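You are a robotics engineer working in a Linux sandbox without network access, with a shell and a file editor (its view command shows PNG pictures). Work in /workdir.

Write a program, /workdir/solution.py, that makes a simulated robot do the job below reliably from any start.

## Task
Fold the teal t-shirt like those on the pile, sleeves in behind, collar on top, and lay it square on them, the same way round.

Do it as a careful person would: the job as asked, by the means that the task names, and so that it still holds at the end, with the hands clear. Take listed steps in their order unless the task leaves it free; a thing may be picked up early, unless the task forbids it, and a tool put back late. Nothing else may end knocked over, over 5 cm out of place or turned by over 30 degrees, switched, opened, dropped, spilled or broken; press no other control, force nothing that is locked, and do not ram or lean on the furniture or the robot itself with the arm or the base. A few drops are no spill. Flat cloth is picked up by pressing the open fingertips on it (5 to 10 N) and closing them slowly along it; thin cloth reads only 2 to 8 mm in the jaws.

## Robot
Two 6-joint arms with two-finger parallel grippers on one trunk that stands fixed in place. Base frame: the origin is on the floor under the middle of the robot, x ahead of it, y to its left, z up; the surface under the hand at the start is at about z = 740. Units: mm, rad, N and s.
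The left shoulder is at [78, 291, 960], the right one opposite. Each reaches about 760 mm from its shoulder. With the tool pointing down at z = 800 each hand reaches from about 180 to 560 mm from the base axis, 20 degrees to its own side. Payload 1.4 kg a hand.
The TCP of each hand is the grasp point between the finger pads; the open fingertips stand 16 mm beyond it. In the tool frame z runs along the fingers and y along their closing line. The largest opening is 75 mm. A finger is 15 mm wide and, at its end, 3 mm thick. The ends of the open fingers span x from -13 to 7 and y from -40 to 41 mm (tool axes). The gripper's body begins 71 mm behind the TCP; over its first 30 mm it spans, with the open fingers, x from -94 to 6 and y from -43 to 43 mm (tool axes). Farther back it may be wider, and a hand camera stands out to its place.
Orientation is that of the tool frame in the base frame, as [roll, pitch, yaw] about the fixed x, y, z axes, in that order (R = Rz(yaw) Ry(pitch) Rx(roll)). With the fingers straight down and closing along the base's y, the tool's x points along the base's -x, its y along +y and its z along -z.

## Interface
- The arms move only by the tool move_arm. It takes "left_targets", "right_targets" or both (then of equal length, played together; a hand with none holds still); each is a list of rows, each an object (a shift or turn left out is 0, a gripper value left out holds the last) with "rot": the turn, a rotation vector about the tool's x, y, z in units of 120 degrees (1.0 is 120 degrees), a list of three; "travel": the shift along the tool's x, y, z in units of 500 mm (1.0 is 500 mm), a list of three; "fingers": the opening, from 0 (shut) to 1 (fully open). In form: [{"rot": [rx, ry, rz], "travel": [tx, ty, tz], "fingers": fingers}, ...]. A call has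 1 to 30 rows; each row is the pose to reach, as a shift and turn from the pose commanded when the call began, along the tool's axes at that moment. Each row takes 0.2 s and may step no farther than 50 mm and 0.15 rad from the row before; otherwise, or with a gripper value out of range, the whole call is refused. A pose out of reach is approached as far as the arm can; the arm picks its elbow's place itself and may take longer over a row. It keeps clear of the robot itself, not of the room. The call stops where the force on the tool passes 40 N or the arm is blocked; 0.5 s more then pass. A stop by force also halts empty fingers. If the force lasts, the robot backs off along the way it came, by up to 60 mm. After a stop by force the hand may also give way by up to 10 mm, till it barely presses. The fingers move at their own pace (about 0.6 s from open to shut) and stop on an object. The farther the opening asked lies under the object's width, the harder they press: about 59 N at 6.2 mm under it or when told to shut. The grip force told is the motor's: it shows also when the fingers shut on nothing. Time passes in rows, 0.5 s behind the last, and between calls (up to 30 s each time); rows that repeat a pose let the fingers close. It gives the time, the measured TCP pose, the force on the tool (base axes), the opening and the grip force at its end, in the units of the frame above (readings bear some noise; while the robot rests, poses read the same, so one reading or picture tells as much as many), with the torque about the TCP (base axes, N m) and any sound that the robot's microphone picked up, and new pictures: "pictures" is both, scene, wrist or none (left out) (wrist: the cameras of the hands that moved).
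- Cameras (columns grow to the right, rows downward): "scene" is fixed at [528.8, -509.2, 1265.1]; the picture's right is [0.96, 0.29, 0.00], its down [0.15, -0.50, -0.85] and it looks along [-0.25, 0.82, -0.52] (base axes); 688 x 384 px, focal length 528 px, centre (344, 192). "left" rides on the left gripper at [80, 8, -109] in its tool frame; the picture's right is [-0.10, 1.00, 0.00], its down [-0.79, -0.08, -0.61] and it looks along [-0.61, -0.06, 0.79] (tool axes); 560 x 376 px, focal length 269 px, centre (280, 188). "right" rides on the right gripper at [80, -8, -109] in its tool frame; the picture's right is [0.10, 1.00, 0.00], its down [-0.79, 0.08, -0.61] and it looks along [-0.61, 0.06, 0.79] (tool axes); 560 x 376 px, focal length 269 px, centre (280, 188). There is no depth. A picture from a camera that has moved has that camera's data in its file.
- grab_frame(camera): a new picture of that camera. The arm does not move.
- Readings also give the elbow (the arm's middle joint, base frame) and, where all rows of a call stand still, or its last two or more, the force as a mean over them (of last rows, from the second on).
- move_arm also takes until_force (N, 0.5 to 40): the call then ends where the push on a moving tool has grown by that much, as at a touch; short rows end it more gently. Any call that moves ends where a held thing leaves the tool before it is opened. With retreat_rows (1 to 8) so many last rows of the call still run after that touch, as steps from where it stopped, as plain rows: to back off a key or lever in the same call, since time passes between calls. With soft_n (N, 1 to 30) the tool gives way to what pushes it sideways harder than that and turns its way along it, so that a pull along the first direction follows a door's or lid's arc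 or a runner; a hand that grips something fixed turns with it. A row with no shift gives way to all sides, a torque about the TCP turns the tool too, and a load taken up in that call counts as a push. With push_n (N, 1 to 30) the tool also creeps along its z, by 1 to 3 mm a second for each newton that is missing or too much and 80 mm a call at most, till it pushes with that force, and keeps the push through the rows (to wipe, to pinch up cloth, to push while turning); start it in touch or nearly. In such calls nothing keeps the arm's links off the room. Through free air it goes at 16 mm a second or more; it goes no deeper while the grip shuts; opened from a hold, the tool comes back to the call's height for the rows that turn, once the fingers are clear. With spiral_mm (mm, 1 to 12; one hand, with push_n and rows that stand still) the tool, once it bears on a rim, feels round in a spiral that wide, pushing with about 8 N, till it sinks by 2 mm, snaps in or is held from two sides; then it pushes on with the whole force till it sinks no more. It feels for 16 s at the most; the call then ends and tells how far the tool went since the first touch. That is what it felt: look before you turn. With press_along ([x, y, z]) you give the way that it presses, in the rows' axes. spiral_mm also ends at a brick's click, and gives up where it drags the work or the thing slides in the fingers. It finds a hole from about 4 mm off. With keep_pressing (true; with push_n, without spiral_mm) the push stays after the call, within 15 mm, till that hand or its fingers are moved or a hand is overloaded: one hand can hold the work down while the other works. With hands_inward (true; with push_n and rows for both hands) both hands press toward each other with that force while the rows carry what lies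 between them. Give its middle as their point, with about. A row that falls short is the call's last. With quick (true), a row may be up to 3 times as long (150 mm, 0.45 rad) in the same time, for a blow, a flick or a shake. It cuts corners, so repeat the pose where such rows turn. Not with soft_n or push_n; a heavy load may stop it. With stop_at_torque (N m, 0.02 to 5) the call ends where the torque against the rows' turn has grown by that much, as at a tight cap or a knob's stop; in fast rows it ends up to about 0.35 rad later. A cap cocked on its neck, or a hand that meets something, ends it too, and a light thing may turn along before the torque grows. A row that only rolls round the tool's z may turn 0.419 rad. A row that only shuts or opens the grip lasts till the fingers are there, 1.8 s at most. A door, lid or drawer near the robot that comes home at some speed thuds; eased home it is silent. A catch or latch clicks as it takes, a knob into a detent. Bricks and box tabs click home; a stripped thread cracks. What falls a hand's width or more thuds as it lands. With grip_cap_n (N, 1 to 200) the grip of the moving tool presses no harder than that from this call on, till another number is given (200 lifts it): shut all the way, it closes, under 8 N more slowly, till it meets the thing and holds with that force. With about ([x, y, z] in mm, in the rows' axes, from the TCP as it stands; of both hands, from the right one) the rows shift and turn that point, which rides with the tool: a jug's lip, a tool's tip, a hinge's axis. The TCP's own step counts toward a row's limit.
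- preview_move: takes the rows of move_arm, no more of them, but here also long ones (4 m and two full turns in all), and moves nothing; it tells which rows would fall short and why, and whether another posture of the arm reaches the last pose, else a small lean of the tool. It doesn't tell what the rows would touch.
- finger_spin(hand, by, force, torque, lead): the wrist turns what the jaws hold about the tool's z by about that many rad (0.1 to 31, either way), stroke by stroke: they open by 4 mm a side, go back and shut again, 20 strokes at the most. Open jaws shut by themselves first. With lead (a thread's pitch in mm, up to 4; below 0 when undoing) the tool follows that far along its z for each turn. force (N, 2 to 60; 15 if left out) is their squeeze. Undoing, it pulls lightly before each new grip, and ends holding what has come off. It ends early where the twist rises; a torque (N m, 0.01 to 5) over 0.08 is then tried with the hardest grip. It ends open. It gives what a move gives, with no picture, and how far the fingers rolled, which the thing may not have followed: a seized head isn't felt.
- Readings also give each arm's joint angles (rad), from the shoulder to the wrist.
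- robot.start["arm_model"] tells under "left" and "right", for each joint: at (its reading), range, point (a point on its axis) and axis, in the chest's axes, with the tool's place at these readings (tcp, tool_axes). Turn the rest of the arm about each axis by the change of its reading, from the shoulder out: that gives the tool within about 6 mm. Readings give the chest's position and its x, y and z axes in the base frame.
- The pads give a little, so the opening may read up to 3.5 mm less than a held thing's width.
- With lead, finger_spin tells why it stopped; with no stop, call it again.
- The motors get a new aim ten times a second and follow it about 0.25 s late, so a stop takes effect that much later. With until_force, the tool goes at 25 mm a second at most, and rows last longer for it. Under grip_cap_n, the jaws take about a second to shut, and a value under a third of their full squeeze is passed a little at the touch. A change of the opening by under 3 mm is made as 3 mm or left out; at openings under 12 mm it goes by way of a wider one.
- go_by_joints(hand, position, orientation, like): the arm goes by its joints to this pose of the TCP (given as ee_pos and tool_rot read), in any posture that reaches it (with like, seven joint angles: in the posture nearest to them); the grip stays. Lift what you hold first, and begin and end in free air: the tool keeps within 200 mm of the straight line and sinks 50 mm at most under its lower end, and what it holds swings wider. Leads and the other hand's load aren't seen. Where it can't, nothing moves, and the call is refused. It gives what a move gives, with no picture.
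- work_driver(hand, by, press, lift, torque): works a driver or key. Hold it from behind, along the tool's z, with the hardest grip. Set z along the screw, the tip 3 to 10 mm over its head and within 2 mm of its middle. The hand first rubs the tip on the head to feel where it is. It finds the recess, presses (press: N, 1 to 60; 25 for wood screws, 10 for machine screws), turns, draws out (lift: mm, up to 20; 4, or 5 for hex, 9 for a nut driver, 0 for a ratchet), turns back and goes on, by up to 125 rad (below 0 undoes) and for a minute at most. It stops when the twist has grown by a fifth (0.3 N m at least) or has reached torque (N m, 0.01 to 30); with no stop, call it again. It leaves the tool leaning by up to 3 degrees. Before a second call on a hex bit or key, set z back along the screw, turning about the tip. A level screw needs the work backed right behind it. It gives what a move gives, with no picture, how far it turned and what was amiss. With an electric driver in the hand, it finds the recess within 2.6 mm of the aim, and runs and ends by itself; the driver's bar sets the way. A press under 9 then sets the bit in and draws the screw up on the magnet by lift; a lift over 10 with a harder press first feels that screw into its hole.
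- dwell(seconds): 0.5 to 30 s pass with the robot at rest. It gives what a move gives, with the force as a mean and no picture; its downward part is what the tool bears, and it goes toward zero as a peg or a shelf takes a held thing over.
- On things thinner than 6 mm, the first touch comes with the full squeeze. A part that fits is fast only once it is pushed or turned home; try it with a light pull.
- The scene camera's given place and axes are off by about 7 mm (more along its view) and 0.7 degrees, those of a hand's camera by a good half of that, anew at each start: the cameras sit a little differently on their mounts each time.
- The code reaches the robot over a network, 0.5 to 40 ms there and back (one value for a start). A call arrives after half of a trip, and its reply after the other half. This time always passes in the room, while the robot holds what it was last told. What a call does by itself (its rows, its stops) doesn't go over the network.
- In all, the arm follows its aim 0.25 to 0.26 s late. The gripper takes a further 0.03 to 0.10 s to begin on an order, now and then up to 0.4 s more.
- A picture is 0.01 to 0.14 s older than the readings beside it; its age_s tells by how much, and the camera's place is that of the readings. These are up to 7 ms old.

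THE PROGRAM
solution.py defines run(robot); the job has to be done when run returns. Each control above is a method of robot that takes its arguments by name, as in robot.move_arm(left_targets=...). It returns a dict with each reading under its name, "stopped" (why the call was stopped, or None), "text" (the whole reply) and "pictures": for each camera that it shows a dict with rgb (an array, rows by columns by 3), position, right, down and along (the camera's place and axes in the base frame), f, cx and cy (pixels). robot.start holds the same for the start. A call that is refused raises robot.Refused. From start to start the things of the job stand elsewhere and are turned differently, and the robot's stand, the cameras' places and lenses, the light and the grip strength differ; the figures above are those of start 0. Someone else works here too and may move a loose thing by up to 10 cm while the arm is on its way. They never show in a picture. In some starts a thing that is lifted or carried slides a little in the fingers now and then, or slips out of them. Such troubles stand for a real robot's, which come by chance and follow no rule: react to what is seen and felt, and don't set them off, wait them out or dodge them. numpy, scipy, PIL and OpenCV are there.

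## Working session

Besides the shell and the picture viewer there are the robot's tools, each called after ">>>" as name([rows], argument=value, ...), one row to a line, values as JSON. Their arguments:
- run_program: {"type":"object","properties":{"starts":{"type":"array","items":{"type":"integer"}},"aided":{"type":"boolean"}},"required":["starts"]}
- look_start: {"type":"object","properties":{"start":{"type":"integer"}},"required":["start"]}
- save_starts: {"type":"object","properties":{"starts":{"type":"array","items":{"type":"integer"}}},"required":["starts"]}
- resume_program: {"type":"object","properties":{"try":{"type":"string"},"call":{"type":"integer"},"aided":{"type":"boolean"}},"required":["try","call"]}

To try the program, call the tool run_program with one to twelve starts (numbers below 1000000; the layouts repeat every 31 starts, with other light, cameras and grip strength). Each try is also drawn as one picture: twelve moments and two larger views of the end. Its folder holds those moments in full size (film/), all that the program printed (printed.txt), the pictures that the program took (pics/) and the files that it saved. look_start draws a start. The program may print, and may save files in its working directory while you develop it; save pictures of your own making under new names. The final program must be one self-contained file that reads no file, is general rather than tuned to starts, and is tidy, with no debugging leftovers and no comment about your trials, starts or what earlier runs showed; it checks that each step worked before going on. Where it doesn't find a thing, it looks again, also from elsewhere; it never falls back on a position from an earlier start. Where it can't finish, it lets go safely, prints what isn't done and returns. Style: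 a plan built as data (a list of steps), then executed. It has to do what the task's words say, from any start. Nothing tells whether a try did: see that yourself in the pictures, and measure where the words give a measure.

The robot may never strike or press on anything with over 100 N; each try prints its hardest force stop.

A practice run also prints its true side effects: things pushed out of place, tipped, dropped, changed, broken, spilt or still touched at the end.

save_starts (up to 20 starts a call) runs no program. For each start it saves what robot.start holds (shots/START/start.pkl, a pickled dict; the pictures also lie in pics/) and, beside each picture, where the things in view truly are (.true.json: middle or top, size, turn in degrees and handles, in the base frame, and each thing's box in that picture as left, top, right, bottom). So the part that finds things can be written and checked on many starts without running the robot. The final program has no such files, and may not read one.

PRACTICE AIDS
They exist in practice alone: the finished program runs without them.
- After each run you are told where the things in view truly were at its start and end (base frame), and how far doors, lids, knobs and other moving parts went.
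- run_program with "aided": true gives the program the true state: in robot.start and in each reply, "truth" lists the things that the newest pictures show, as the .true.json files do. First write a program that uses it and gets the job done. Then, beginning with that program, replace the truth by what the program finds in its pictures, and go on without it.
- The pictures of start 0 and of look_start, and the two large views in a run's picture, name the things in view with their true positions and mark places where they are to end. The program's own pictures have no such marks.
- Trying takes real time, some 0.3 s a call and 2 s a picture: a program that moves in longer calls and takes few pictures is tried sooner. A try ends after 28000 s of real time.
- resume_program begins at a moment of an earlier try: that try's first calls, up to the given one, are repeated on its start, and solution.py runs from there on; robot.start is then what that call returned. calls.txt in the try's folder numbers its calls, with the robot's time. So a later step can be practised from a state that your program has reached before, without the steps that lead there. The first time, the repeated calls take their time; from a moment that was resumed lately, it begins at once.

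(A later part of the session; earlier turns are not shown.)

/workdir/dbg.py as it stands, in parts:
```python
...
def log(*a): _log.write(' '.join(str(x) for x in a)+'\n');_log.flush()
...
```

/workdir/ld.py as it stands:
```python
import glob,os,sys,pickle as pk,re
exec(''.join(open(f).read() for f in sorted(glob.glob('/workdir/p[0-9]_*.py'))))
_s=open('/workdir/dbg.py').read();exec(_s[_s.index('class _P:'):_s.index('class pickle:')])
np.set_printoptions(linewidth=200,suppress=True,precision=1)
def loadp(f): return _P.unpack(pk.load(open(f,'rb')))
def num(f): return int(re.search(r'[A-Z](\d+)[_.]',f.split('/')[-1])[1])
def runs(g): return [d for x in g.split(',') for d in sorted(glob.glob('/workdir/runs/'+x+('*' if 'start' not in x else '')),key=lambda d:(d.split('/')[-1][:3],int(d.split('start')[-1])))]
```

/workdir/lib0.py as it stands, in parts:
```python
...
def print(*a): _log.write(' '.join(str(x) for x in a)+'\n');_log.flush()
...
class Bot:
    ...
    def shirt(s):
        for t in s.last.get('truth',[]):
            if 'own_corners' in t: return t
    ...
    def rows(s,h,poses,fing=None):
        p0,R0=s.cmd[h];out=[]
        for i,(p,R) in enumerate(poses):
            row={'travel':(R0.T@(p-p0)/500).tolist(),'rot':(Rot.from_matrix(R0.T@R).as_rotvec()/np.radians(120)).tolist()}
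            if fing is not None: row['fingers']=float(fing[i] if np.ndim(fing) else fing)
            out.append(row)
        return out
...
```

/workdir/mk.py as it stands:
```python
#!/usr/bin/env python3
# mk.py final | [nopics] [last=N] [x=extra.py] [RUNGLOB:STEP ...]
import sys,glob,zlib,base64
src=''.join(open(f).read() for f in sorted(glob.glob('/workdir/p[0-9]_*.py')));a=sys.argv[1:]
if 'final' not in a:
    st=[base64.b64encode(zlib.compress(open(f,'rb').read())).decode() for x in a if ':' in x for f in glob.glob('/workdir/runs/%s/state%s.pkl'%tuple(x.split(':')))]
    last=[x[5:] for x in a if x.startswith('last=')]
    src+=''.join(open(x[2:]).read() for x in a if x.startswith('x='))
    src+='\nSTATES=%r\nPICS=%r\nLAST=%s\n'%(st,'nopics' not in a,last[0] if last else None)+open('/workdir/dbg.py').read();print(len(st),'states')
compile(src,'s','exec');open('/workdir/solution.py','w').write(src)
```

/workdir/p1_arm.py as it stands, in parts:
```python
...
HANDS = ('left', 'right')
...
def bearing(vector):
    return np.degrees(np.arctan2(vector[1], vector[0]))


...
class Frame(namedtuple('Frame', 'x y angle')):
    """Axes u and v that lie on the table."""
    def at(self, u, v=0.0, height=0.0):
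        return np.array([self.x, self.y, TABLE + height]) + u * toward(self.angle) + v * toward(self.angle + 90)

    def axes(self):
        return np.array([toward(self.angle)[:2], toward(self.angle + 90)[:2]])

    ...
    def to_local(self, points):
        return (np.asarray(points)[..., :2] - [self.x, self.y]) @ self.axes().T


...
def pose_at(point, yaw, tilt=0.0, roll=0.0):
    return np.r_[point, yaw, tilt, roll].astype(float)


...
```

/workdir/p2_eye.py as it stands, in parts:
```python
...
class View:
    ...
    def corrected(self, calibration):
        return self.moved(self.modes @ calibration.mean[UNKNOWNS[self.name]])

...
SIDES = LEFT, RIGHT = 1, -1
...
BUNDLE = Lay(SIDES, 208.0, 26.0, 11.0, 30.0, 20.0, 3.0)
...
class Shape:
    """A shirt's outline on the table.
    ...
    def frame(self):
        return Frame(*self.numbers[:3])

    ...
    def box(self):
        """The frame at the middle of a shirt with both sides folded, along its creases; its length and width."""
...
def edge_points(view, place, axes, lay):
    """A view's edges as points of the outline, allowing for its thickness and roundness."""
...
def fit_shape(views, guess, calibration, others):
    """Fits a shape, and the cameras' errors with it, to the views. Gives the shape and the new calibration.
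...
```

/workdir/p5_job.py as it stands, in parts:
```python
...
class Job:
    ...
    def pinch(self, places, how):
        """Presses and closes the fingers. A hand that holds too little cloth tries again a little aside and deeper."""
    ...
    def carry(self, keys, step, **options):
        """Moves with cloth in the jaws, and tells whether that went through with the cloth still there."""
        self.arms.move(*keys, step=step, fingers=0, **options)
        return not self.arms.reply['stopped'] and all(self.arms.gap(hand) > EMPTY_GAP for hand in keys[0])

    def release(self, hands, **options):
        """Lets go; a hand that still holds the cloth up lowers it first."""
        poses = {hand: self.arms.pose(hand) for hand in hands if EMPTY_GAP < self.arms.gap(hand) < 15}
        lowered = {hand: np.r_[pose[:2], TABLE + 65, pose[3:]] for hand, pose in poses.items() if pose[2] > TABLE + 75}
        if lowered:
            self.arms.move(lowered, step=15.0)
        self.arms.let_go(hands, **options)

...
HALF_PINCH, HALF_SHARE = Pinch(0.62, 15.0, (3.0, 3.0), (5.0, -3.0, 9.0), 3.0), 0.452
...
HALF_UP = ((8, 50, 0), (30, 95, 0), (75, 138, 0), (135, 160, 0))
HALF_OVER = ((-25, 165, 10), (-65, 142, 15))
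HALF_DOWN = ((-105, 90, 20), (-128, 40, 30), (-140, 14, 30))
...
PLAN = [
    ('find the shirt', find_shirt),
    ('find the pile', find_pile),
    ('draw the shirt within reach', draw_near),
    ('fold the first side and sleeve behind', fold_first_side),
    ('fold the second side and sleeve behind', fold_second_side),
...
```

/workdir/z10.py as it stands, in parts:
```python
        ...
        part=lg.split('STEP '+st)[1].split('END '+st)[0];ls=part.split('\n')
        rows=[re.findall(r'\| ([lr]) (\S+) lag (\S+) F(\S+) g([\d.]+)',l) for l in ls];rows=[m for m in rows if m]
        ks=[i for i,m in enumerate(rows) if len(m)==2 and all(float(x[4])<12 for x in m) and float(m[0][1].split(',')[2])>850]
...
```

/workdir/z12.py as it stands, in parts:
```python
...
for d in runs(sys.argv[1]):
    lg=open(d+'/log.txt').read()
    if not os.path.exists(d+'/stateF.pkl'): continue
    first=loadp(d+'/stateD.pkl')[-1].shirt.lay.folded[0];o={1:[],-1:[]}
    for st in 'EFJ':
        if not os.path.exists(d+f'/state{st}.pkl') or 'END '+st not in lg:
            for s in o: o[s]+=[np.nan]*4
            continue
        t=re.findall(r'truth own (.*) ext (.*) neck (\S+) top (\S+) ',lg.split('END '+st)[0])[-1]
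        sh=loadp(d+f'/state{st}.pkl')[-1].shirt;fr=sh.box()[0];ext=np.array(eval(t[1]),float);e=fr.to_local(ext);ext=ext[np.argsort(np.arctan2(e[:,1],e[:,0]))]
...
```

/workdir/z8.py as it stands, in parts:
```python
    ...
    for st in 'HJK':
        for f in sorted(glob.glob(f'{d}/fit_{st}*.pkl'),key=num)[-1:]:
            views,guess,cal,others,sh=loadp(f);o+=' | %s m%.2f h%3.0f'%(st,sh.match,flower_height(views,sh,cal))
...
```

View /workdir/pics/m.png

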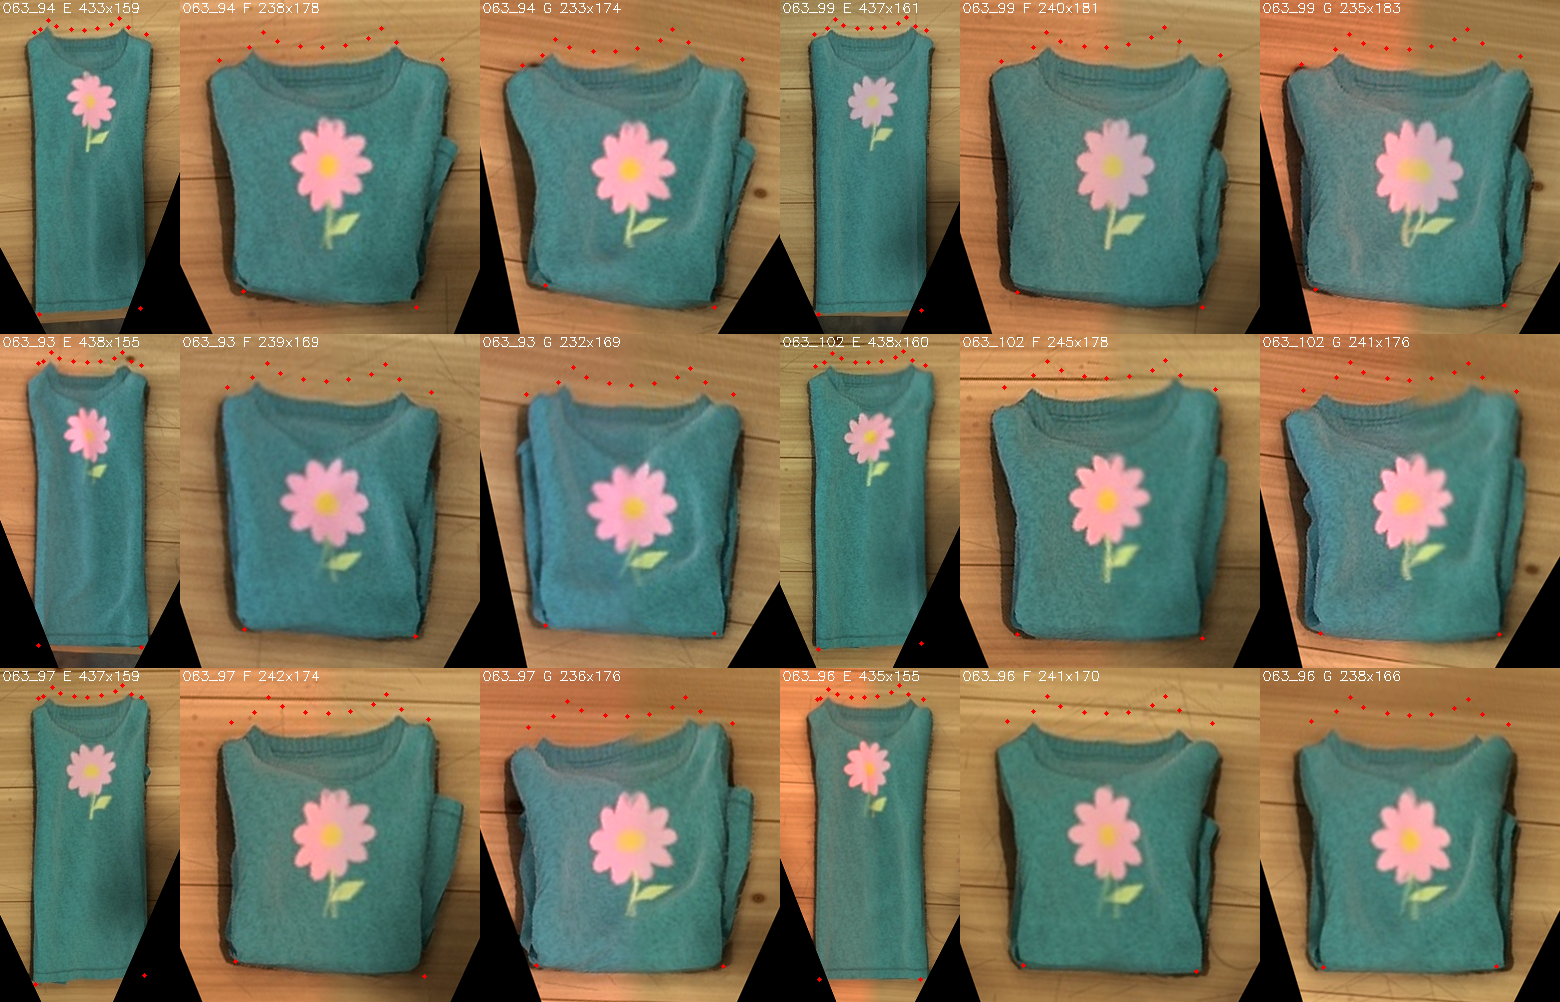

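```bash
cd /workdir; cat > z13.py <<'E'
# lower-half skew after F: silhouette beyond the line between true corners, per side
from ld import *
R=[];N=[]
for d in runs(sys.argv[1]):
    lg=open(d+'/log.txt').read()
    if 'END F' not in lg: continue
    def tr(st):
        t=re.findall(r'truth own (.*) ext (.*) neck (\S+) top (\S+) ',lg.split('END '+st)[0])[-1]
        sh=loadp(d+f'/state{st}.pkl')[-1].shirt;b=sh.box()[0];ext=np.array(eval(t[1]),float);e=b.to_local(ext);ext=ext[np.argsort(np.arctan2(e[:,1],e[:,0]))]
        return sh,b,ext,np.array(eval(t[0])),np.array(eval(t[2]))
    sh,b,ext,own,neck=tr('F');near=(ext[0]+ext[3])/2;far=(ext[1]+ext[2])/2;fr=Frame(*(near+far)/2,bearing(far-near));e=fr.to_local(ext)
    views,guess,cal,others,_=loadp(sorted(glob.glob(d+'/fit_F*.pkl'),key=num)[-1]);cal=fit_shape(views,sh,cal,others)[1];out=[]
    for side,name,(a,c) in((1,'left',(3,2)),(-1,'right',(0,1))):
        v=[v for v in views if v.name==name][-1];p,f=edge_points(v,*v.corrected(cal),BUNDLE._replace(radius=6))[:2];p=fr.to_local(p);f=f@fr.axes().T
        m=(f[:,1]*side>.5)&(p[:,1]*side>50)&(p[:,1]*side<150);p=p[m]
        prof=[np.median(p[abs(p[:,0]-u)<10,1]*side) if (abs(p[:,0]-u)<10).any() else np.nan for u in range(-90,100,20)]
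        out.append(prof)
    out=np.array(out);sE,bE,eE,oE,nE=tr('E');eE=bE.to_local(eE);oE=bE.to_local(oE)
    ls=lg.split('STEP F')[1].split('END F')[0].split('\n');rows=[re.findall(r'\| ([lr]) (\S+) lag (\S+) F(\S+) g([\d.]+)',l) for l in ls];rows=[m for m in rows if m]
    k=[i for i,m in enumerate(rows) if len(m)==2 and float(m[0][4])<10 and float(m[0][1].split(',')[2])>850][0];G={};n=0
    for m in rows[:k]:
        for x in m:
            if float(x[4])<10: G[x[0]]=(np.array(x[1].split(','),float),float(x[4]));n+=1
    gl,gr=bE.to_local(G['l'][0]),bE.to_local(G['r'][0])
    hem=np.nanmax(out[:,5:9],axis=1);edge=np.degrees(np.arctan2(e[0,0]-e[3,0],e[3,1]-e[0,1]));o=fr.to_local(own)
    axisE=bearing((eE[1]+eE[2]-eE[0]-eE[3]));hemE=np.degrees(np.arctan2(eE[0,0]-eE[3,0],eE[3,1]-eE[0,1]));shE=np.degrees(np.arctan2(eE[1,0]-eE[2,0],eE[2,1]-eE[1,1]))
    r=[(hem[0]-hem[1])/2,hem.mean(),edge,(o[0,1]+o[1,1]-oE[0,1]-oE[1,1])/2,fr.angle-bE.angle,axisE,hemE,shE,sE.frame.angle-bE.angle,gl[0]-gr[0],G['l'][0][5]+G['r'][0][5],G['l'][1]-G['r'][1],G['l'][0][2]-G['r'][0][2],loadp(d+'/stateD.pkl')[-1].shirt.lay.folded[0]]
    R.append(r);print(d[-11:],'skew %5.1f half %3.0f edge %4.1f hemv %5.1f turn %4.1f | E axis %4.1f hem %4.1f sh %4.1f fl %4.1f | du %3.0f roll %2.0f dgap %4.1f dz %2.0f first %2d'%tuple(r),'n',n,'' if len(sys.argv)<3 else np.round(out).tolist())
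R=np.array(R);np.set_printoptions(precision=2);print('mean',np.nanmean(R,0));print('sd  ',np.nanstd(R,0));print('corr',np.corrcoef(R[~np.isnan(R).any(1)].T)[0])
E
python3 z13.py 060,061,063
```

```text
060_start34 skew   3.3 half 103 edge  0.8 hemv   0.6 turn  1.3 | E axis -0.4 hem  1.0 sh -1.0 fl  1.3 | du   0 roll  1 dgap  0.9 dz  0 first -1 n 2 
060_start38 skew  -1.3 half  95 edge -1.9 hemv -21.1 turn  0.9 | E axis  0.3 hem  5.6 sh  0.8 fl  0.9 | du  -1 roll  0 dgap -4.0 dz  2 first  1 n 2 
060_start40 skew   5.9 half  94 edge  1.1 hemv  10.2 turn  0.8 | E axis -0.2 hem  2.9 sh -0.8 fl  1.1 | du  -2 roll  1 dgap -0.4 dz -4 first  1 n 2 
060_start44 skew   1.3 half  96 edge  1.1 hemv  -4.2 turn  2.1 | E axis -0.2 hem -0.3 sh  1.3 fl  1.3 | du  -3 roll  0 dgap -0.5 dz -1 first -1 n 2 
060_start45 skew  10.4 half 100 edge  2.6 hemv   7.5 turn -0.5 | E axis -0.3 hem -1.9 sh -0.3 fl  0.2 | du  -2 roll -1 dgap  0.0 dz  1 first -1 n 2 
060_start47 skew  -5.7 half  99 edge  1.1 hemv -17.8 turn  0.3 | E axis -0.7 hem  3.7 sh  1.6 fl  2.3 | du  -6 roll -1 dgap -0.4 dz -1 first  1 n 2 
060_start48 skew  -4.7 half  97 edge -0.4 hemv -20.2 turn  0.2 | E axis -0.8 hem  2.0 sh  0.9 fl  0.3 | du  -2 roll -1 dgap  0.2 dz -2 first  1 n 2 
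060_start50 skew  -6.9 half 100 edge -1.5 hemv  -7.7 turn  0.8 | E axis  0.3 hem  2.0 sh  1.1 fl -0.5 | du  -8 roll -2 dgap  0.0 dz -3 first  1 n 2 
060_start53 skew  -8.4 half  94 edge  1.2 hemv  -8.7 turn -0.5 | E axis  0.1 hem  0.1 sh -1.3 fl -0.9 | du   2 roll  0 dgap -0.4 dz  4 first -1 n 2 
060_start55 skew  -5.7 half  93 edge -2.3 hemv  -7.3 turn -0.5 | E axis  0.5 hem  0.7 sh  1.7 fl  0.7 | du  -0 roll  0 dgap  0.6 dz  2 first  1 n 2 
060_start57 skew   0.1 half  96 edge  2.8 hemv  -3.5 turn  0.4 | E axis -0.1 hem -0.6 sh -0.2 fl  1.7 | du   4 roll  1 dgap  2.9 dz  1 first -1 n 2 
060_start59 skew   2.5 half  98 edge  2.0 hemv   9.8 turn -0.6 | E axis -0.8 hem  1.7 sh -0.1 fl  1.8 | du  -7 roll -2 dgap  0.2 dz -4 first  1 n 2 
061_start62 skew  -1.4 half  94 edge -2.7 hemv -19.6 turn -0.4 | E axis -0.4 hem  0.0 sh -8.3 fl  0.7 | du  -4 roll -1 dgap  0.3 dz  2 first -1 n 2 
061_start63 skew  -0.8 half  88 edge -2.1 hemv  -2.7 turn  0.0 | E axis -0.8 hem  1.7 sh -0.4 fl  3.0 | du  -1 roll  0 dgap -0.4 dz -2 first  1 n 2 
061_start64 skew  -2.3 half  94 edge -3.5 hemv  -0.0 turn  1.1 | E axis -0.5 hem  3.2 sh  0.2 fl -0.9 | du   1 roll -1 dgap  0.0 dz -1 first  1 n 2 
061_start66 skew  -1.5 half  96 edge -1.8 hemv  -8.0 turn  1.2 | E axis  0.4 hem  2.4 sh  2.1 fl  1.3 | du   2 roll  1 dgap  0.5 dz  1 first  1 n 2 
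061_start72 skew   3.1 half  95 edge  1.6 hemv -21.4 turn -3.6 | E axis  1.0 hem  2.4 sh  2.6 fl  0.6 | du  -0 roll  0 dgap  0.0 dz  5 first -1 n 2 
061_start73 skew   1.8 half  93 edge  2.8 hemv  -0.7 turn  0.8 | E axis  0.7 hem -0.1 sh  0.8 fl -0.5 | du  -4 roll -1 dgap  0.0 dz  0 first -1 n 2 
061_start78 skew   0.9 half  94 edge  0.1 hemv   0.2 turn -1.7 | E axis -0.3 hem  4.7 sh  1.9 fl -2.6 | du  -0 roll  0 dgap  1.6 dz -1 first  1 n 2 
061_start80 skew  -2.7 half  92 edge -2.5 hemv   0.1 turn -0.1 | E axis  0.3 hem  1.2 sh -0.7 fl  0.9 | du  -4 roll  0 dgap  4.1 dz  0 first -1 n 2 
061_start81 skew   2.0 half  96 edge -3.4 hemv   1.2 turn  2.9 | E axis -0.1 hem  1.7 sh  1.1 fl  0.1 | du   3 roll  1 dgap -0.4 dz -1 first  1 n 2 
061_start84 skew   3.9 half  91 edge -0.7 hemv   3.1 turn  5.5 | E axis -0.4 hem -1.7 sh  0.7 fl  0.3 | du  -6 roll -1 dgap -1.5 dz  0 first -1 n 2 
061_start88 skew  -0.1 half  89 edge -0.1 hemv   7.2 turn -0.6 | E axis  0.1 hem -0.0 sh -1.7 fl -0.4 | du  -2 roll -1 dgap  0.0 dz  0 first -1 n 2 
061_start90 skew   4.8 half  92 edge -3.1 hemv  -2.1 turn  1.1 | E axis  0.2 hem  1.4 sh  3.5 fl  2.6 | du  -1 roll -1 dgap -0.2 dz -4 first  1 n 2 
063_start93 skew  -1.6 half  86 edge -2.8 hemv  -0.4 turn  2.4 | E axis  1.3 hem  0.4 sh  0.7 fl  0.2 | du  -4 roll -1 dgap  0.4 dz  3 first -1 n 2 
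063_start94 skew  -8.9 half 100 edge -5.4 hemv -21.9 turn  3.3 | E axis  0.3 hem  3.1 sh  0.3 fl  1.5 | du  -0 roll -1 dgap  4.0 dz  5 first  1 n 2 
063_start95 skew   3.3 half  93 edge -2.5 hemv  -1.4 turn  3.1 | E axis  0.3 hem  2.4 sh  4.0 fl  0.1 | du  -4 roll -1 dgap -1.3 dz -2 first  1 n 2 
063_start96 skew   0.4 half  87 edge -1.6 hemv  -6.5 turn  2.6 | E axis  0.1 hem -0.1 sh  0.7 fl  2.5 | du   3 roll  0 dgap -1.9 dz -2 first -1 n 2 
063_start97 skew -16.7 half  98 edge -1.5 hemv -17.3 turn  2.7 | E axis  0.2 hem  5.0 sh  2.9 fl  1.6 | du  -4 roll  0 dgap  1.4 dz  0 first  1 n 2 
063_start98 skew  -2.1 half  89 edge -0.7 hemv   8.8 turn  1.1 | E axis  0.6 hem -1.9 sh  0.7 fl -0.3 | du  -4 roll -1 dgap -0.3 dz -3 first -1 n 2 
063_start99 skew  -1.7 half  95 edge -4.1 hemv -18.4 turn  5.1 | E axis  0.3 hem  1.4 sh  2.7 fl  1.5 | du   2 roll  0 dgap -2.9 dz -2 first  1 n 2 
63_start100 skew  -3.7 half  91 edge  1.6 hemv  -9.8 turn -2.0 | E axis -0.0 hem  1.4 sh  1.4 fl  1.3 | du   7 roll  2 dgap -2.6 dz  2 first  1 n 2 
63_start101 skew  -1.0 half  90 edge -2.0 hemv  -4.7 turn -1.9 | E axis  0.2 hem -0.6 sh -1.2 fl  0.5 | du   3 roll  1 dgap  0.4 dz  3 first -1 n 2 
63_start102 skew  -1.8 half  95 edge -0.8 hemv -10.1 turn  1.2 | E axis  0.0 hem  2.1 sh  1.5 fl  1.2 | du  -1 roll  0 dgap -0.8 dz -2 first  1 n 2 
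63_start103 skew   3.5 half  86 edge -3.1 hemv   8.5 turn  0.2 | E axis -0.1 hem  0.4 sh -0.5 fl -0.1 | du   3 roll  0 dgap -0.9 dz -1 first -1 n 2 
63_start104 skew   3.2 half  92 edge -1.2 hemv   4.8 turn  2.2 | E axis -0.1 hem -4.4 sh  0.7 fl -0.7 | du  -4 roll  0 dgap  2.3 dz -1 first -1 n 2 
mean [-0.79 93.91 -0.92 -4.82  0.87  0.03  1.19  0.52  0.68 -1.19 -0.25  0.02 -0.17  0.06]
sd   [4.83 4.06 2.07 9.63 1.86 0.48 2.02 2.01 1.13 3.33 0.89 1.62 2.35 1.  ]
corr [ 1.   -0.17  0.27  0.59 -0.05 -0.14 -0.4  -0.07 -0.07  0.05  0.04 -0.19 -0.27 -0.31]
```

```bash
cd /workdir; cat > x8.py <<'E'

def fold_in_half(job):
    def hands(shirt, ahead=0.0, height=0.0, roll=0.0, inset=17.0, tilt=35):
        box, length, width = shirt.box()
        u = length * (HALF_SHARE - 0.5) + ahead
        return {hand: pose_at(box.at(u, side * (width / 2 - inset), height), box.angle - 90 * side, tilt, side * roll)
                for hand, side in zip(HANDS, SIDES)}

    job.pinch(hands, HALF_PINCH)
    strip = job.shirt
    if MODE=='fast':
        keys=((18,46,0),(40,88,0),(70,124,0),(106,150,0),(135,158,0),(135,160,0),(90,162,3),(45,163,6),(0,163,9),(-45,153,13),(-78,120,17),(-105,84,21),(-125,44,27),(-136,22,30),(-140,14,30))
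        job.carry([hands(strip,*k,inset=14) for k in keys],49.,hold=1)
    else:
        for keys, step, hold in ((HALF_UP, 30.0, 1), (HALF_OVER, 35.0, 0), (HALF_DOWN, 25.0, 1)):
            if not job.carry([hands(strip, *key, **MODE) for key in keys], step, hold=hold):
                break
    job.release(HANDS)
    return Shape(BUNDLE, Frame(*strip.frame.at(HALF_DOWN[-1][0] - 15)[:2], strip.frame.angle))
PLAN[5]=(PLAN[5][0],fold_in_half)
MODE='fast'
E
cat > z14.py <<'E'
# shape after F (or G): true half widths, pictured profile
from ld import *
st=sys.argv[2] if len(sys.argv)>2 else 'F'
for g in sys.argv[1].split('+'):
  R=[]
  for d in runs(g):
    lg=open(d+'/log.txt').read()
    if 'END '+st not in lg or not glob.glob(d+f'/fit_{st}*.pkl'): continue
    t=re.findall(r'truth own (.*) ext (.*) neck (\S+) top (\S+) ',lg.split('END '+st)[0])[-1]
    sh=loadp(d+f'/state{st}.pkl')[-1].shirt;b=sh.box()[0];ext=np.array(eval(t[1]),float);e=b.to_local(ext);ext=ext[np.argsort(np.arctan2(e[:,1],e[:,0]))]
    near=(ext[0]+ext[3])/2;far=(ext[1]+ext[2])/2;fr=Frame(*(near+far)/2,bearing(far-near));e=fr.to_local(ext);o=fr.to_local(np.array(eval(t[0])));nk=fr.to_local(np.array(eval(t[2])))
    views,guess,cal,others,_=loadp(sorted(glob.glob(d+f'/fit_{st}*.pkl'),key=num)[-1]);cal=fit_shape(views,sh,cal,others)[1];out=[]
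    for side,name in((1,'left'),(-1,'right')):
        v=[v for v in views if v.name==name][-1];p,f=edge_points(v,*v.corrected(cal),BUNDLE._replace(radius=6))[:2];p=fr.to_local(p);f=f@fr.axes().T
        p=p[(f[:,1]*side>.5)&(p[:,1]*side>50)&(p[:,1]*side<150)]
        out.append([np.median(p[abs(p[:,0]-u)<10,1]*side) if (abs(p[:,0]-u)<10).any() else np.nan for u in range(-90,100,20)])
    out=np.array(out);hem=np.nanmax(out[:,5:9],axis=1);n0=(e[0,0]+e[3,0])/2
    r=[(e[3,1]-e[0,1])/2,np.nanmean(out[:,:2]),(e[2,1]-e[1,1])/2,hem.mean(),abs(hem[0]-hem[1])/2,nk[0]-n0,o[:2,0].mean()-n0,(o[0,1]-o[1,1])/2,(o[3,1]-o[2,1])/2,float(t[3])];R.append(r)
    if len(sys.argv)>3: print(d[-11:],np.array(r))
  print(g,len(R),'near/nearpic/far/hem/|skew|/len/hemlen/hemcorner/sleeve/top');print('  mean',np.nanmean(R,0));print('  sd  ',np.nanstd(R,0))
E
python3 z14.py 060+061+063; ./mk.py nopics last=6 x=x8.py
```

```text
060 12 near/nearpic/far/hem/|skew|/len/hemlen/hemcorner/sleeve/top
  mean [ 81.6  85.3  94.7  97.1   4.7 219.6 162.7  39.3 -47.2 776.7]
  sd   [3.3 3.2 4.  2.9 3.  2.7 8.8 5.1 6.5 1.9]
061 12 near/nearpic/far/hem/|skew|/len/hemlen/hemcorner/sleeve/top
  mean [ 80.1  82.5  91.2  92.7   2.1 218.1 162.5  33.5 -49.2 779.4]
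  sd   [ 3.8  2.5  4.7  2.5  1.3  4.5 16.6 12.   6.5  4.5]
063 12 near/nearpic/far/hem/|skew|/len/hemlen/hemcorner/sleeve/top
  mean [ 77.3  80.   91.8  92.    4.  219.3 170.   28.2 -54.4 777.4]
  sd   [2.9 2.6 3.2 4.5 4.4 3.4 7.5 6.2 5.9 2.7]
0 states
```

>>> run_program(starts=[93,94,95,96,97,98,99,100,101,102,103,104], aided=true)

```text
start 93: the program ran to its end; ended at 112 s after 45 calls; force stops 0; side effects: none; picture: runs/064_start93/film.png
truly, at the start (base frame, mm): teal t-shirt middle [488.0, 23.0, 742.0], its own corners (two of the hem, then the upper outer ends) [[236.0, 156.0, 742.0], [282.0, -174.0, 742.0], [637.0, -211.0, 743.0], [566.0, 289.0, 743.0]], the middle of its top edge [689.0, 51.0, 742.0], 100% lying open; folded teal t-shirt middle [380.0, -452.0, 771.0], turned -90.0 degrees; folded teal t-shirt middle [390.0, -449.0, 750.0], turned -92.0 degrees
truly, at the end (base frame, mm): teal t-shirt middle [378.0, -10.0, 752.0], its own corners (two of the hem, then the upper outer ends) [[459.0, 14.0, 743.0], [458.0, -28.0, 745.0], [433.0, 46.0, 752.0], [443.0, -68.0, 755.0]], the middle of its top edge [499.0, -1.0, 742.0], 28% lying open; folded teal t-shirt middle [380.0, -452.0, 771.0], turned -90.0 degrees; folded teal t-shirt middle [390.0, -449.0, 750.0], turned -92.0 degrees

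start 94: the program ran to its end; ended at 104 s after 45 calls; force stops 0; side effects: none; picture: runs/064_start94/film.png
truly, at the start (base frame, mm): teal t-shirt middle [507.0, -10.0, 742.0], its own corners (two of the hem, then the upper outer ends) [[286.0, 170.0, 742.0], [266.0, -163.0, 742.0], [607.0, -269.0, 743.0], [637.0, 235.0, 743.0]], the middle of its top edge [710.0, -22.0, 742.0], 100% lying open; folded teal t-shirt middle [409.0, -442.0, 771.0], turned -101.0 degrees; folded teal t-shirt middle [418.0, -444.0, 750.0], turned -104.0 degrees
truly, at the end (base frame, mm): teal t-shirt middle [372.0, 14.0, 753.0], its own corners (two of the hem, then the upper outer ends) [[448.0, 32.0, 742.0], [445.0, -23.0, 747.0], [448.0, 61.0, 758.0], [410.0, 15.0, 760.0]], the middle of its top edge [489.0, 19.0, 742.0], 29% lying open; folded teal t-shirt middle [409.0, -442.0, 771.0], turned -101.0 degrees; folded teal t-shirt middle [418.0, -444.0, 750.0], turned -104.0 degrees

start 95: the program ran to its end; ended at 90 s after 38 calls; force stops 0; side effects: none; picture: runs/064_start95/film.png
truly, at the start (base frame, mm): teal t-shirt middle [482.0, -57.0, 742.0], its own corners (two of the hem, then the upper outer ends) [[271.0, 135.0, 742.0], [233.0, -196.0, 742.0], [568.0, -320.0, 743.0], [624.0, 181.0, 743.0]], the middle of its top edge [684.0, -80.0, 742.0], 100% lying open; folded teal t-shirt middle [432.0, -429.0, 771.0], turned -117.0 degrees; folded teal t-shirt middle [441.0, -426.0, 750.0], turned -120.0 degrees
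truly, at the end (base frame, mm): teal t-shirt middle [386.0, 12.0, 755.0], its own corners (two of the hem, then the upper outer ends) [[436.0, 15.0, 742.0], [460.0, -11.0, 744.0], [434.0, 72.0, 762.0], [442.0, -44.0, 753.0]], the middle of its top edge [501.0, 12.0, 742.0], 26% lying open; folded teal t-shirt middle [432.0, -429.0, 771.0], turned -117.0 degrees; folded teal t-shirt middle [441.0, -426.0, 750.0], turned -120.0 degrees

start 96: the program ran to its end; ended at 115 s after 49 calls; force stops 0; side effects: none; picture: runs/064_start96/film.png
truly, at the start (base frame, mm): teal t-shirt middle [463.0, 68.0, 742.0], its own corners (two of the hem, then the upper outer ends) [[201.0, 179.0, 742.0], [273.0, -146.0, 742.0], [630.0, -154.0, 743.0], [520.0, 339.0, 743.0]], the middle of its top edge [661.0, 112.0, 742.0], 100% lying open; folded teal t-shirt middle [461.0, -309.0, 771.0], turned -69.0 degrees; folded teal t-shirt middle [469.0, -301.0, 750.0], turned -72.0 degrees
truly, at the end (base frame, mm): teal t-shirt middle [379.0, -15.0, 753.0], its own corners (two of the hem, then the upper outer ends) [[455.0, 20.0, 744.0], [429.0, -31.0, 741.0], [427.0, 35.0, 756.0], [448.0, -61.0, 760.0]], the middle of its top edge [490.0, 9.0, 742.0], 28% lying open; folded teal t-shirt middle [461.0, -309.0, 771.0], turned -69.0 degrees; folded teal t-shirt middle [469.0, -301.0, 750.0], turned -72.0 degrees

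start 97: the program ran to its end; ended at 96 s after 38 calls; force stops 0; side effects: none; picture: runs/064_start97/film.png
truly, at the start (base frame, mm): teal t-shirt middle [471.0, -104.0, 742.0], its own corners (two of the hem, then the upper outer ends) [[219.0, 29.0, 742.0], [264.0, -301.0, 742.0], [619.0, -339.0, 743.0], [550.0, 161.0, 743.0]], the middle of its top edge [672.0, -77.0, 742.0], 100% lying open; folded teal t-shirt middle [429.0, -439.0, 771.0], turned -68.0 degrees; folded teal t-shirt middle [437.0, -431.0, 750.0], turned -70.0 degrees
truly, at the end (base frame, mm): teal t-shirt middle [380.0, 10.0, 755.0], its own corners (two of the hem, then the upper outer ends) [[445.0, 43.0, 747.0], [435.0, 4.0, 741.0], [443.0, 65.0, 764.0], [434.0, -45.0, 747.0]], the middle of its top edge [497.0, 8.0, 742.0], 27% lying open; folded teal t-shirt middle [429.0, -439.0, 771.0], turned -68.0 degrees; folded teal t-shirt middle [437.0, -431.0, 750.0], turned -70.0 degrees

start 98: the program ran to its end; ended at 105 s after 45 calls; force stops 0; side effects: none; picture: runs/064_start98/film.png
truly, at the start (base frame, mm): teal t-shirt middle [524.0, 79.0, 742.0], its own corners (two of the hem, then the upper outer ends) [[251.0, 162.0, 742.0], [358.0, -153.0, 742.0], [713.0, -123.0, 743.0], [552.0, 355.0, 743.0]], the middle of its top edge [716.0, 144.0, 742.0], 100% lying open; folded teal t-shirt middle [452.0, -423.0, 771.0], turned -108.0 degrees; folded teal t-shirt middle [461.0, -421.0, 750.0], turned -111.0 degrees
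truly, at the end (base frame, mm): teal t-shirt middle [382.0, -5.0, 754.0], its own corners (two of the hem, then the upper outer ends) [[451.0, 17.0, 743.0], [445.0, -29.0, 741.0], [428.0, 34.0, 758.0], [450.0, -41.0, 762.0]], the middle of its top edge [493.0, 10.0, 742.0], 29% lying open; folded teal t-shirt middle [452.0, -423.0, 771.0], turned -108.0 degrees; folded teal t-shirt middle [461.0, -421.0, 750.0], turned -111.0 degrees

start 99: the program ran to its end; ended at 102 s after 45 calls; force stops 0; side effects: none; picture: runs/064_start99/film.png
truly, at the start (base frame, mm): teal t-shirt middle [518.0, -87.0, 742.0], its own corners (two of the hem, then the upper outer ends) [[295.0, 90.0, 742.0], [279.0, -242.0, 742.0], [620.0, -345.0, 743.0], [645.0, 159.0, 743.0]], the middle of its top edge [721.0, -97.0, 742.0], 100% lying open; folded teal t-shirt middle [420.0, -410.0, 771.0], turned -90.0 degrees; folded teal t-shirt middle [430.0, -407.0, 750.0], turned -92.0 degrees
truly, at the end (base frame, mm): teal t-shirt middle [370.0, 2.0, 754.0], its own corners (two of the hem, then the upper outer ends) [[426.0, 17.0, 742.0], [422.0, -24.0, 741.0], [423.0, 58.0, 765.0], [435.0, -45.0, 752.0]], the middle of its top edge [484.0, 8.0, 742.0], 27% lying open; folded teal t-shirt middle [420.0, -410.0, 771.0], turned -90.0 degrees; folded teal t-shirt middle [430.0, -407.0, 750.0], turned -92.0 degrees

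start 100: the program ran to its end; ended at 97 s after 38 calls; force stops 0; side effects: none; picture: runs/064_start100/film.png
truly, at the start (base frame, mm): teal t-shirt middle [474.0, -114.0, 742.0], its own corners (two of the hem, then the upper outer ends) [[230.0, 34.0, 742.0], [256.0, -298.0, 742.0], [608.0, -356.0, 743.0], [569.0, 147.0, 743.0]], the middle of its top edge [676.0, -98.0, 742.0], 100% lying open; folded teal t-shirt middle [388.0, -578.0, 771.0], turned -63.0 degrees; folded teal t-shirt middle [394.0, -574.0, 750.0], turned -66.0 degrees
truly, at the end (base frame, mm): teal t-shirt middle [379.0, 17.0, 754.0], its own corners (two of the hem, then the upper outer ends) [[454.0, 61.0, 743.0], [448.0, 1.0, 742.0], [446.0, 71.0, 765.0], [440.0, -40.0, 754.0]], the middle of its top edge [498.0, 5.0, 742.0], 28% lying open

start 101: the program ran to its end; ended at 97 s after 38 calls; force stops 0; side effects: none; picture: runs/064_start101/film.png
truly, at the start (base frame, mm): teal t-shirt middle [431.0, 91.0, 742.0], its own corners (two of the hem, then the upper outer ends) [[176.0, 220.0, 742.0], [228.0, -109.0, 742.0], [583.0, -140.0, 743.0], [505.0, 358.0, 743.0]], the middle of its top edge [631.0, 123.0, 742.0], 100% lying open; folded teal t-shirt middle [394.0, -436.0, 771.0], turned -62.0 degrees; folded teal t-shirt middle [401.0, -432.0, 750.0], turned -64.0 degrees
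truly, at the end (base frame, mm): teal t-shirt middle [371.0, 3.0, 753.0], its own corners (two of the hem, then the upper outer ends) [[446.0, 23.0, 745.0], [454.0, -37.0, 745.0], [428.0, 49.0, 760.0], [431.0, -36.0, 755.0]], the middle of its top edge [488.0, 11.0, 742.0], 28% lying open; folded teal t-shirt middle [394.0, -436.0, 771.0], turned -62.0 degrees; folded teal t-shirt middle [401.0, -432.0, 750.0], turned -64.0 degrees

start 102: the program ran to its end; ended at 177 s after 88 calls; force stops 3, the hardest at 40 N; side effects: none; picture: runs/064_start102/film.png
truly, at the start (base frame, mm): teal t-shirt middle [451.0, -116.0, 742.0], its own corners (two of the hem, then the upper outer ends) [[220.0, 52.0, 742.0], [219.0, -281.0, 742.0], [564.0, -369.0, 743.0], [567.0, 136.0, 743.0]], the middle of its top edge [654.0, -117.0, 742.0], 100% lying open
truly, at the end (base frame, mm): teal t-shirt middle [503.0, 4.0, 766.0], its own corners (two of the hem, then the upper outer ends) [[460.0, 17.0, 741.0], [498.0, -61.0, 741.0], [544.0, 71.0, 745.0], [515.0, -31.0, 741.0]], the middle of its top edge [611.0, 14.0, 742.0], 22% lying open
Stopped, as the shirt doesn't lie as it should. Not done: fold the lower half behind.

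start 103: the program ran to its end; ended at 104 s after 42 calls; force stops 0; side effects: none; picture: runs/064_start103/film.png
truly, at the start (base frame, mm): teal t-shirt middle [456.0, 73.0, 742.0], its own corners (two of the hem, then the upper outer ends) [[211.0, 218.0, 742.0], [240.0, -113.0, 742.0], [592.0, -169.0, 743.0], [548.0, 334.0, 743.0]], the middle of its top edge [658.0, 90.0, 742.0], 100% lying open; folded teal t-shirt middle [394.0, -312.0, 771.0], turned -100.0 degrees; folded teal t-shirt middle [404.0, -315.0, 750.0], turned -103.0 degrees
truly, at the end (base frame, mm): teal t-shirt middle [368.0, -13.0, 753.0], its own corners (two of the hem, then the upper outer ends) [[446.0, 32.0, 744.0], [416.0, -24.0, 741.0], [429.0, 42.0, 752.0], [422.0, -71.0, 752.0]], the middle of its top edge [488.0, -1.0, 742.0], 29% lying open; folded teal t-shirt middle [394.0, -312.0, 771.0], turned -100.0 degrees; folded teal t-shirt middle [404.0, -315.0, 750.0], turned -103.0 degrees

start 104: the program ran to its end; ended at 91 s after 38 calls; force stops 0; side effects: none; picture: runs/064_start104/film.png
truly, at the start (base frame, mm): teal t-shirt middle [437.0, 28.0, 742.0], its own corners (two of the hem, then the upper outer ends) [[197.0, 182.0, 742.0], [215.0, -151.0, 742.0], [565.0, -218.0, 743.0], [538.0, 286.0, 743.0]], the middle of its top edge [640.0, 38.0, 742.0], 100% lying open; folded teal t-shirt middle [281.0, -466.0, 771.0], turned -107.0 degrees; folded teal t-shirt middle [291.0, -465.0, 750.0], turned -109.0 degrees
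truly, at the end (base frame, mm): teal t-shirt middle [375.0, -1.0, 752.0], its own corners (two of the hem, then the upper outer ends) [[448.0, 22.0, 747.0], [431.0, -38.0, 741.0], [423.0, 40.0, 749.0], [453.0, -40.0, 757.0]], the middle of its top edge [493.0, 8.0, 742.0], 29% lying open; folded teal t-shirt middle [281.0, -466.0, 771.0], turned -107.0 degrees; folded teal t-shirt middle [291.0, -465.0, 750.0], turned -109.0 degrees
```

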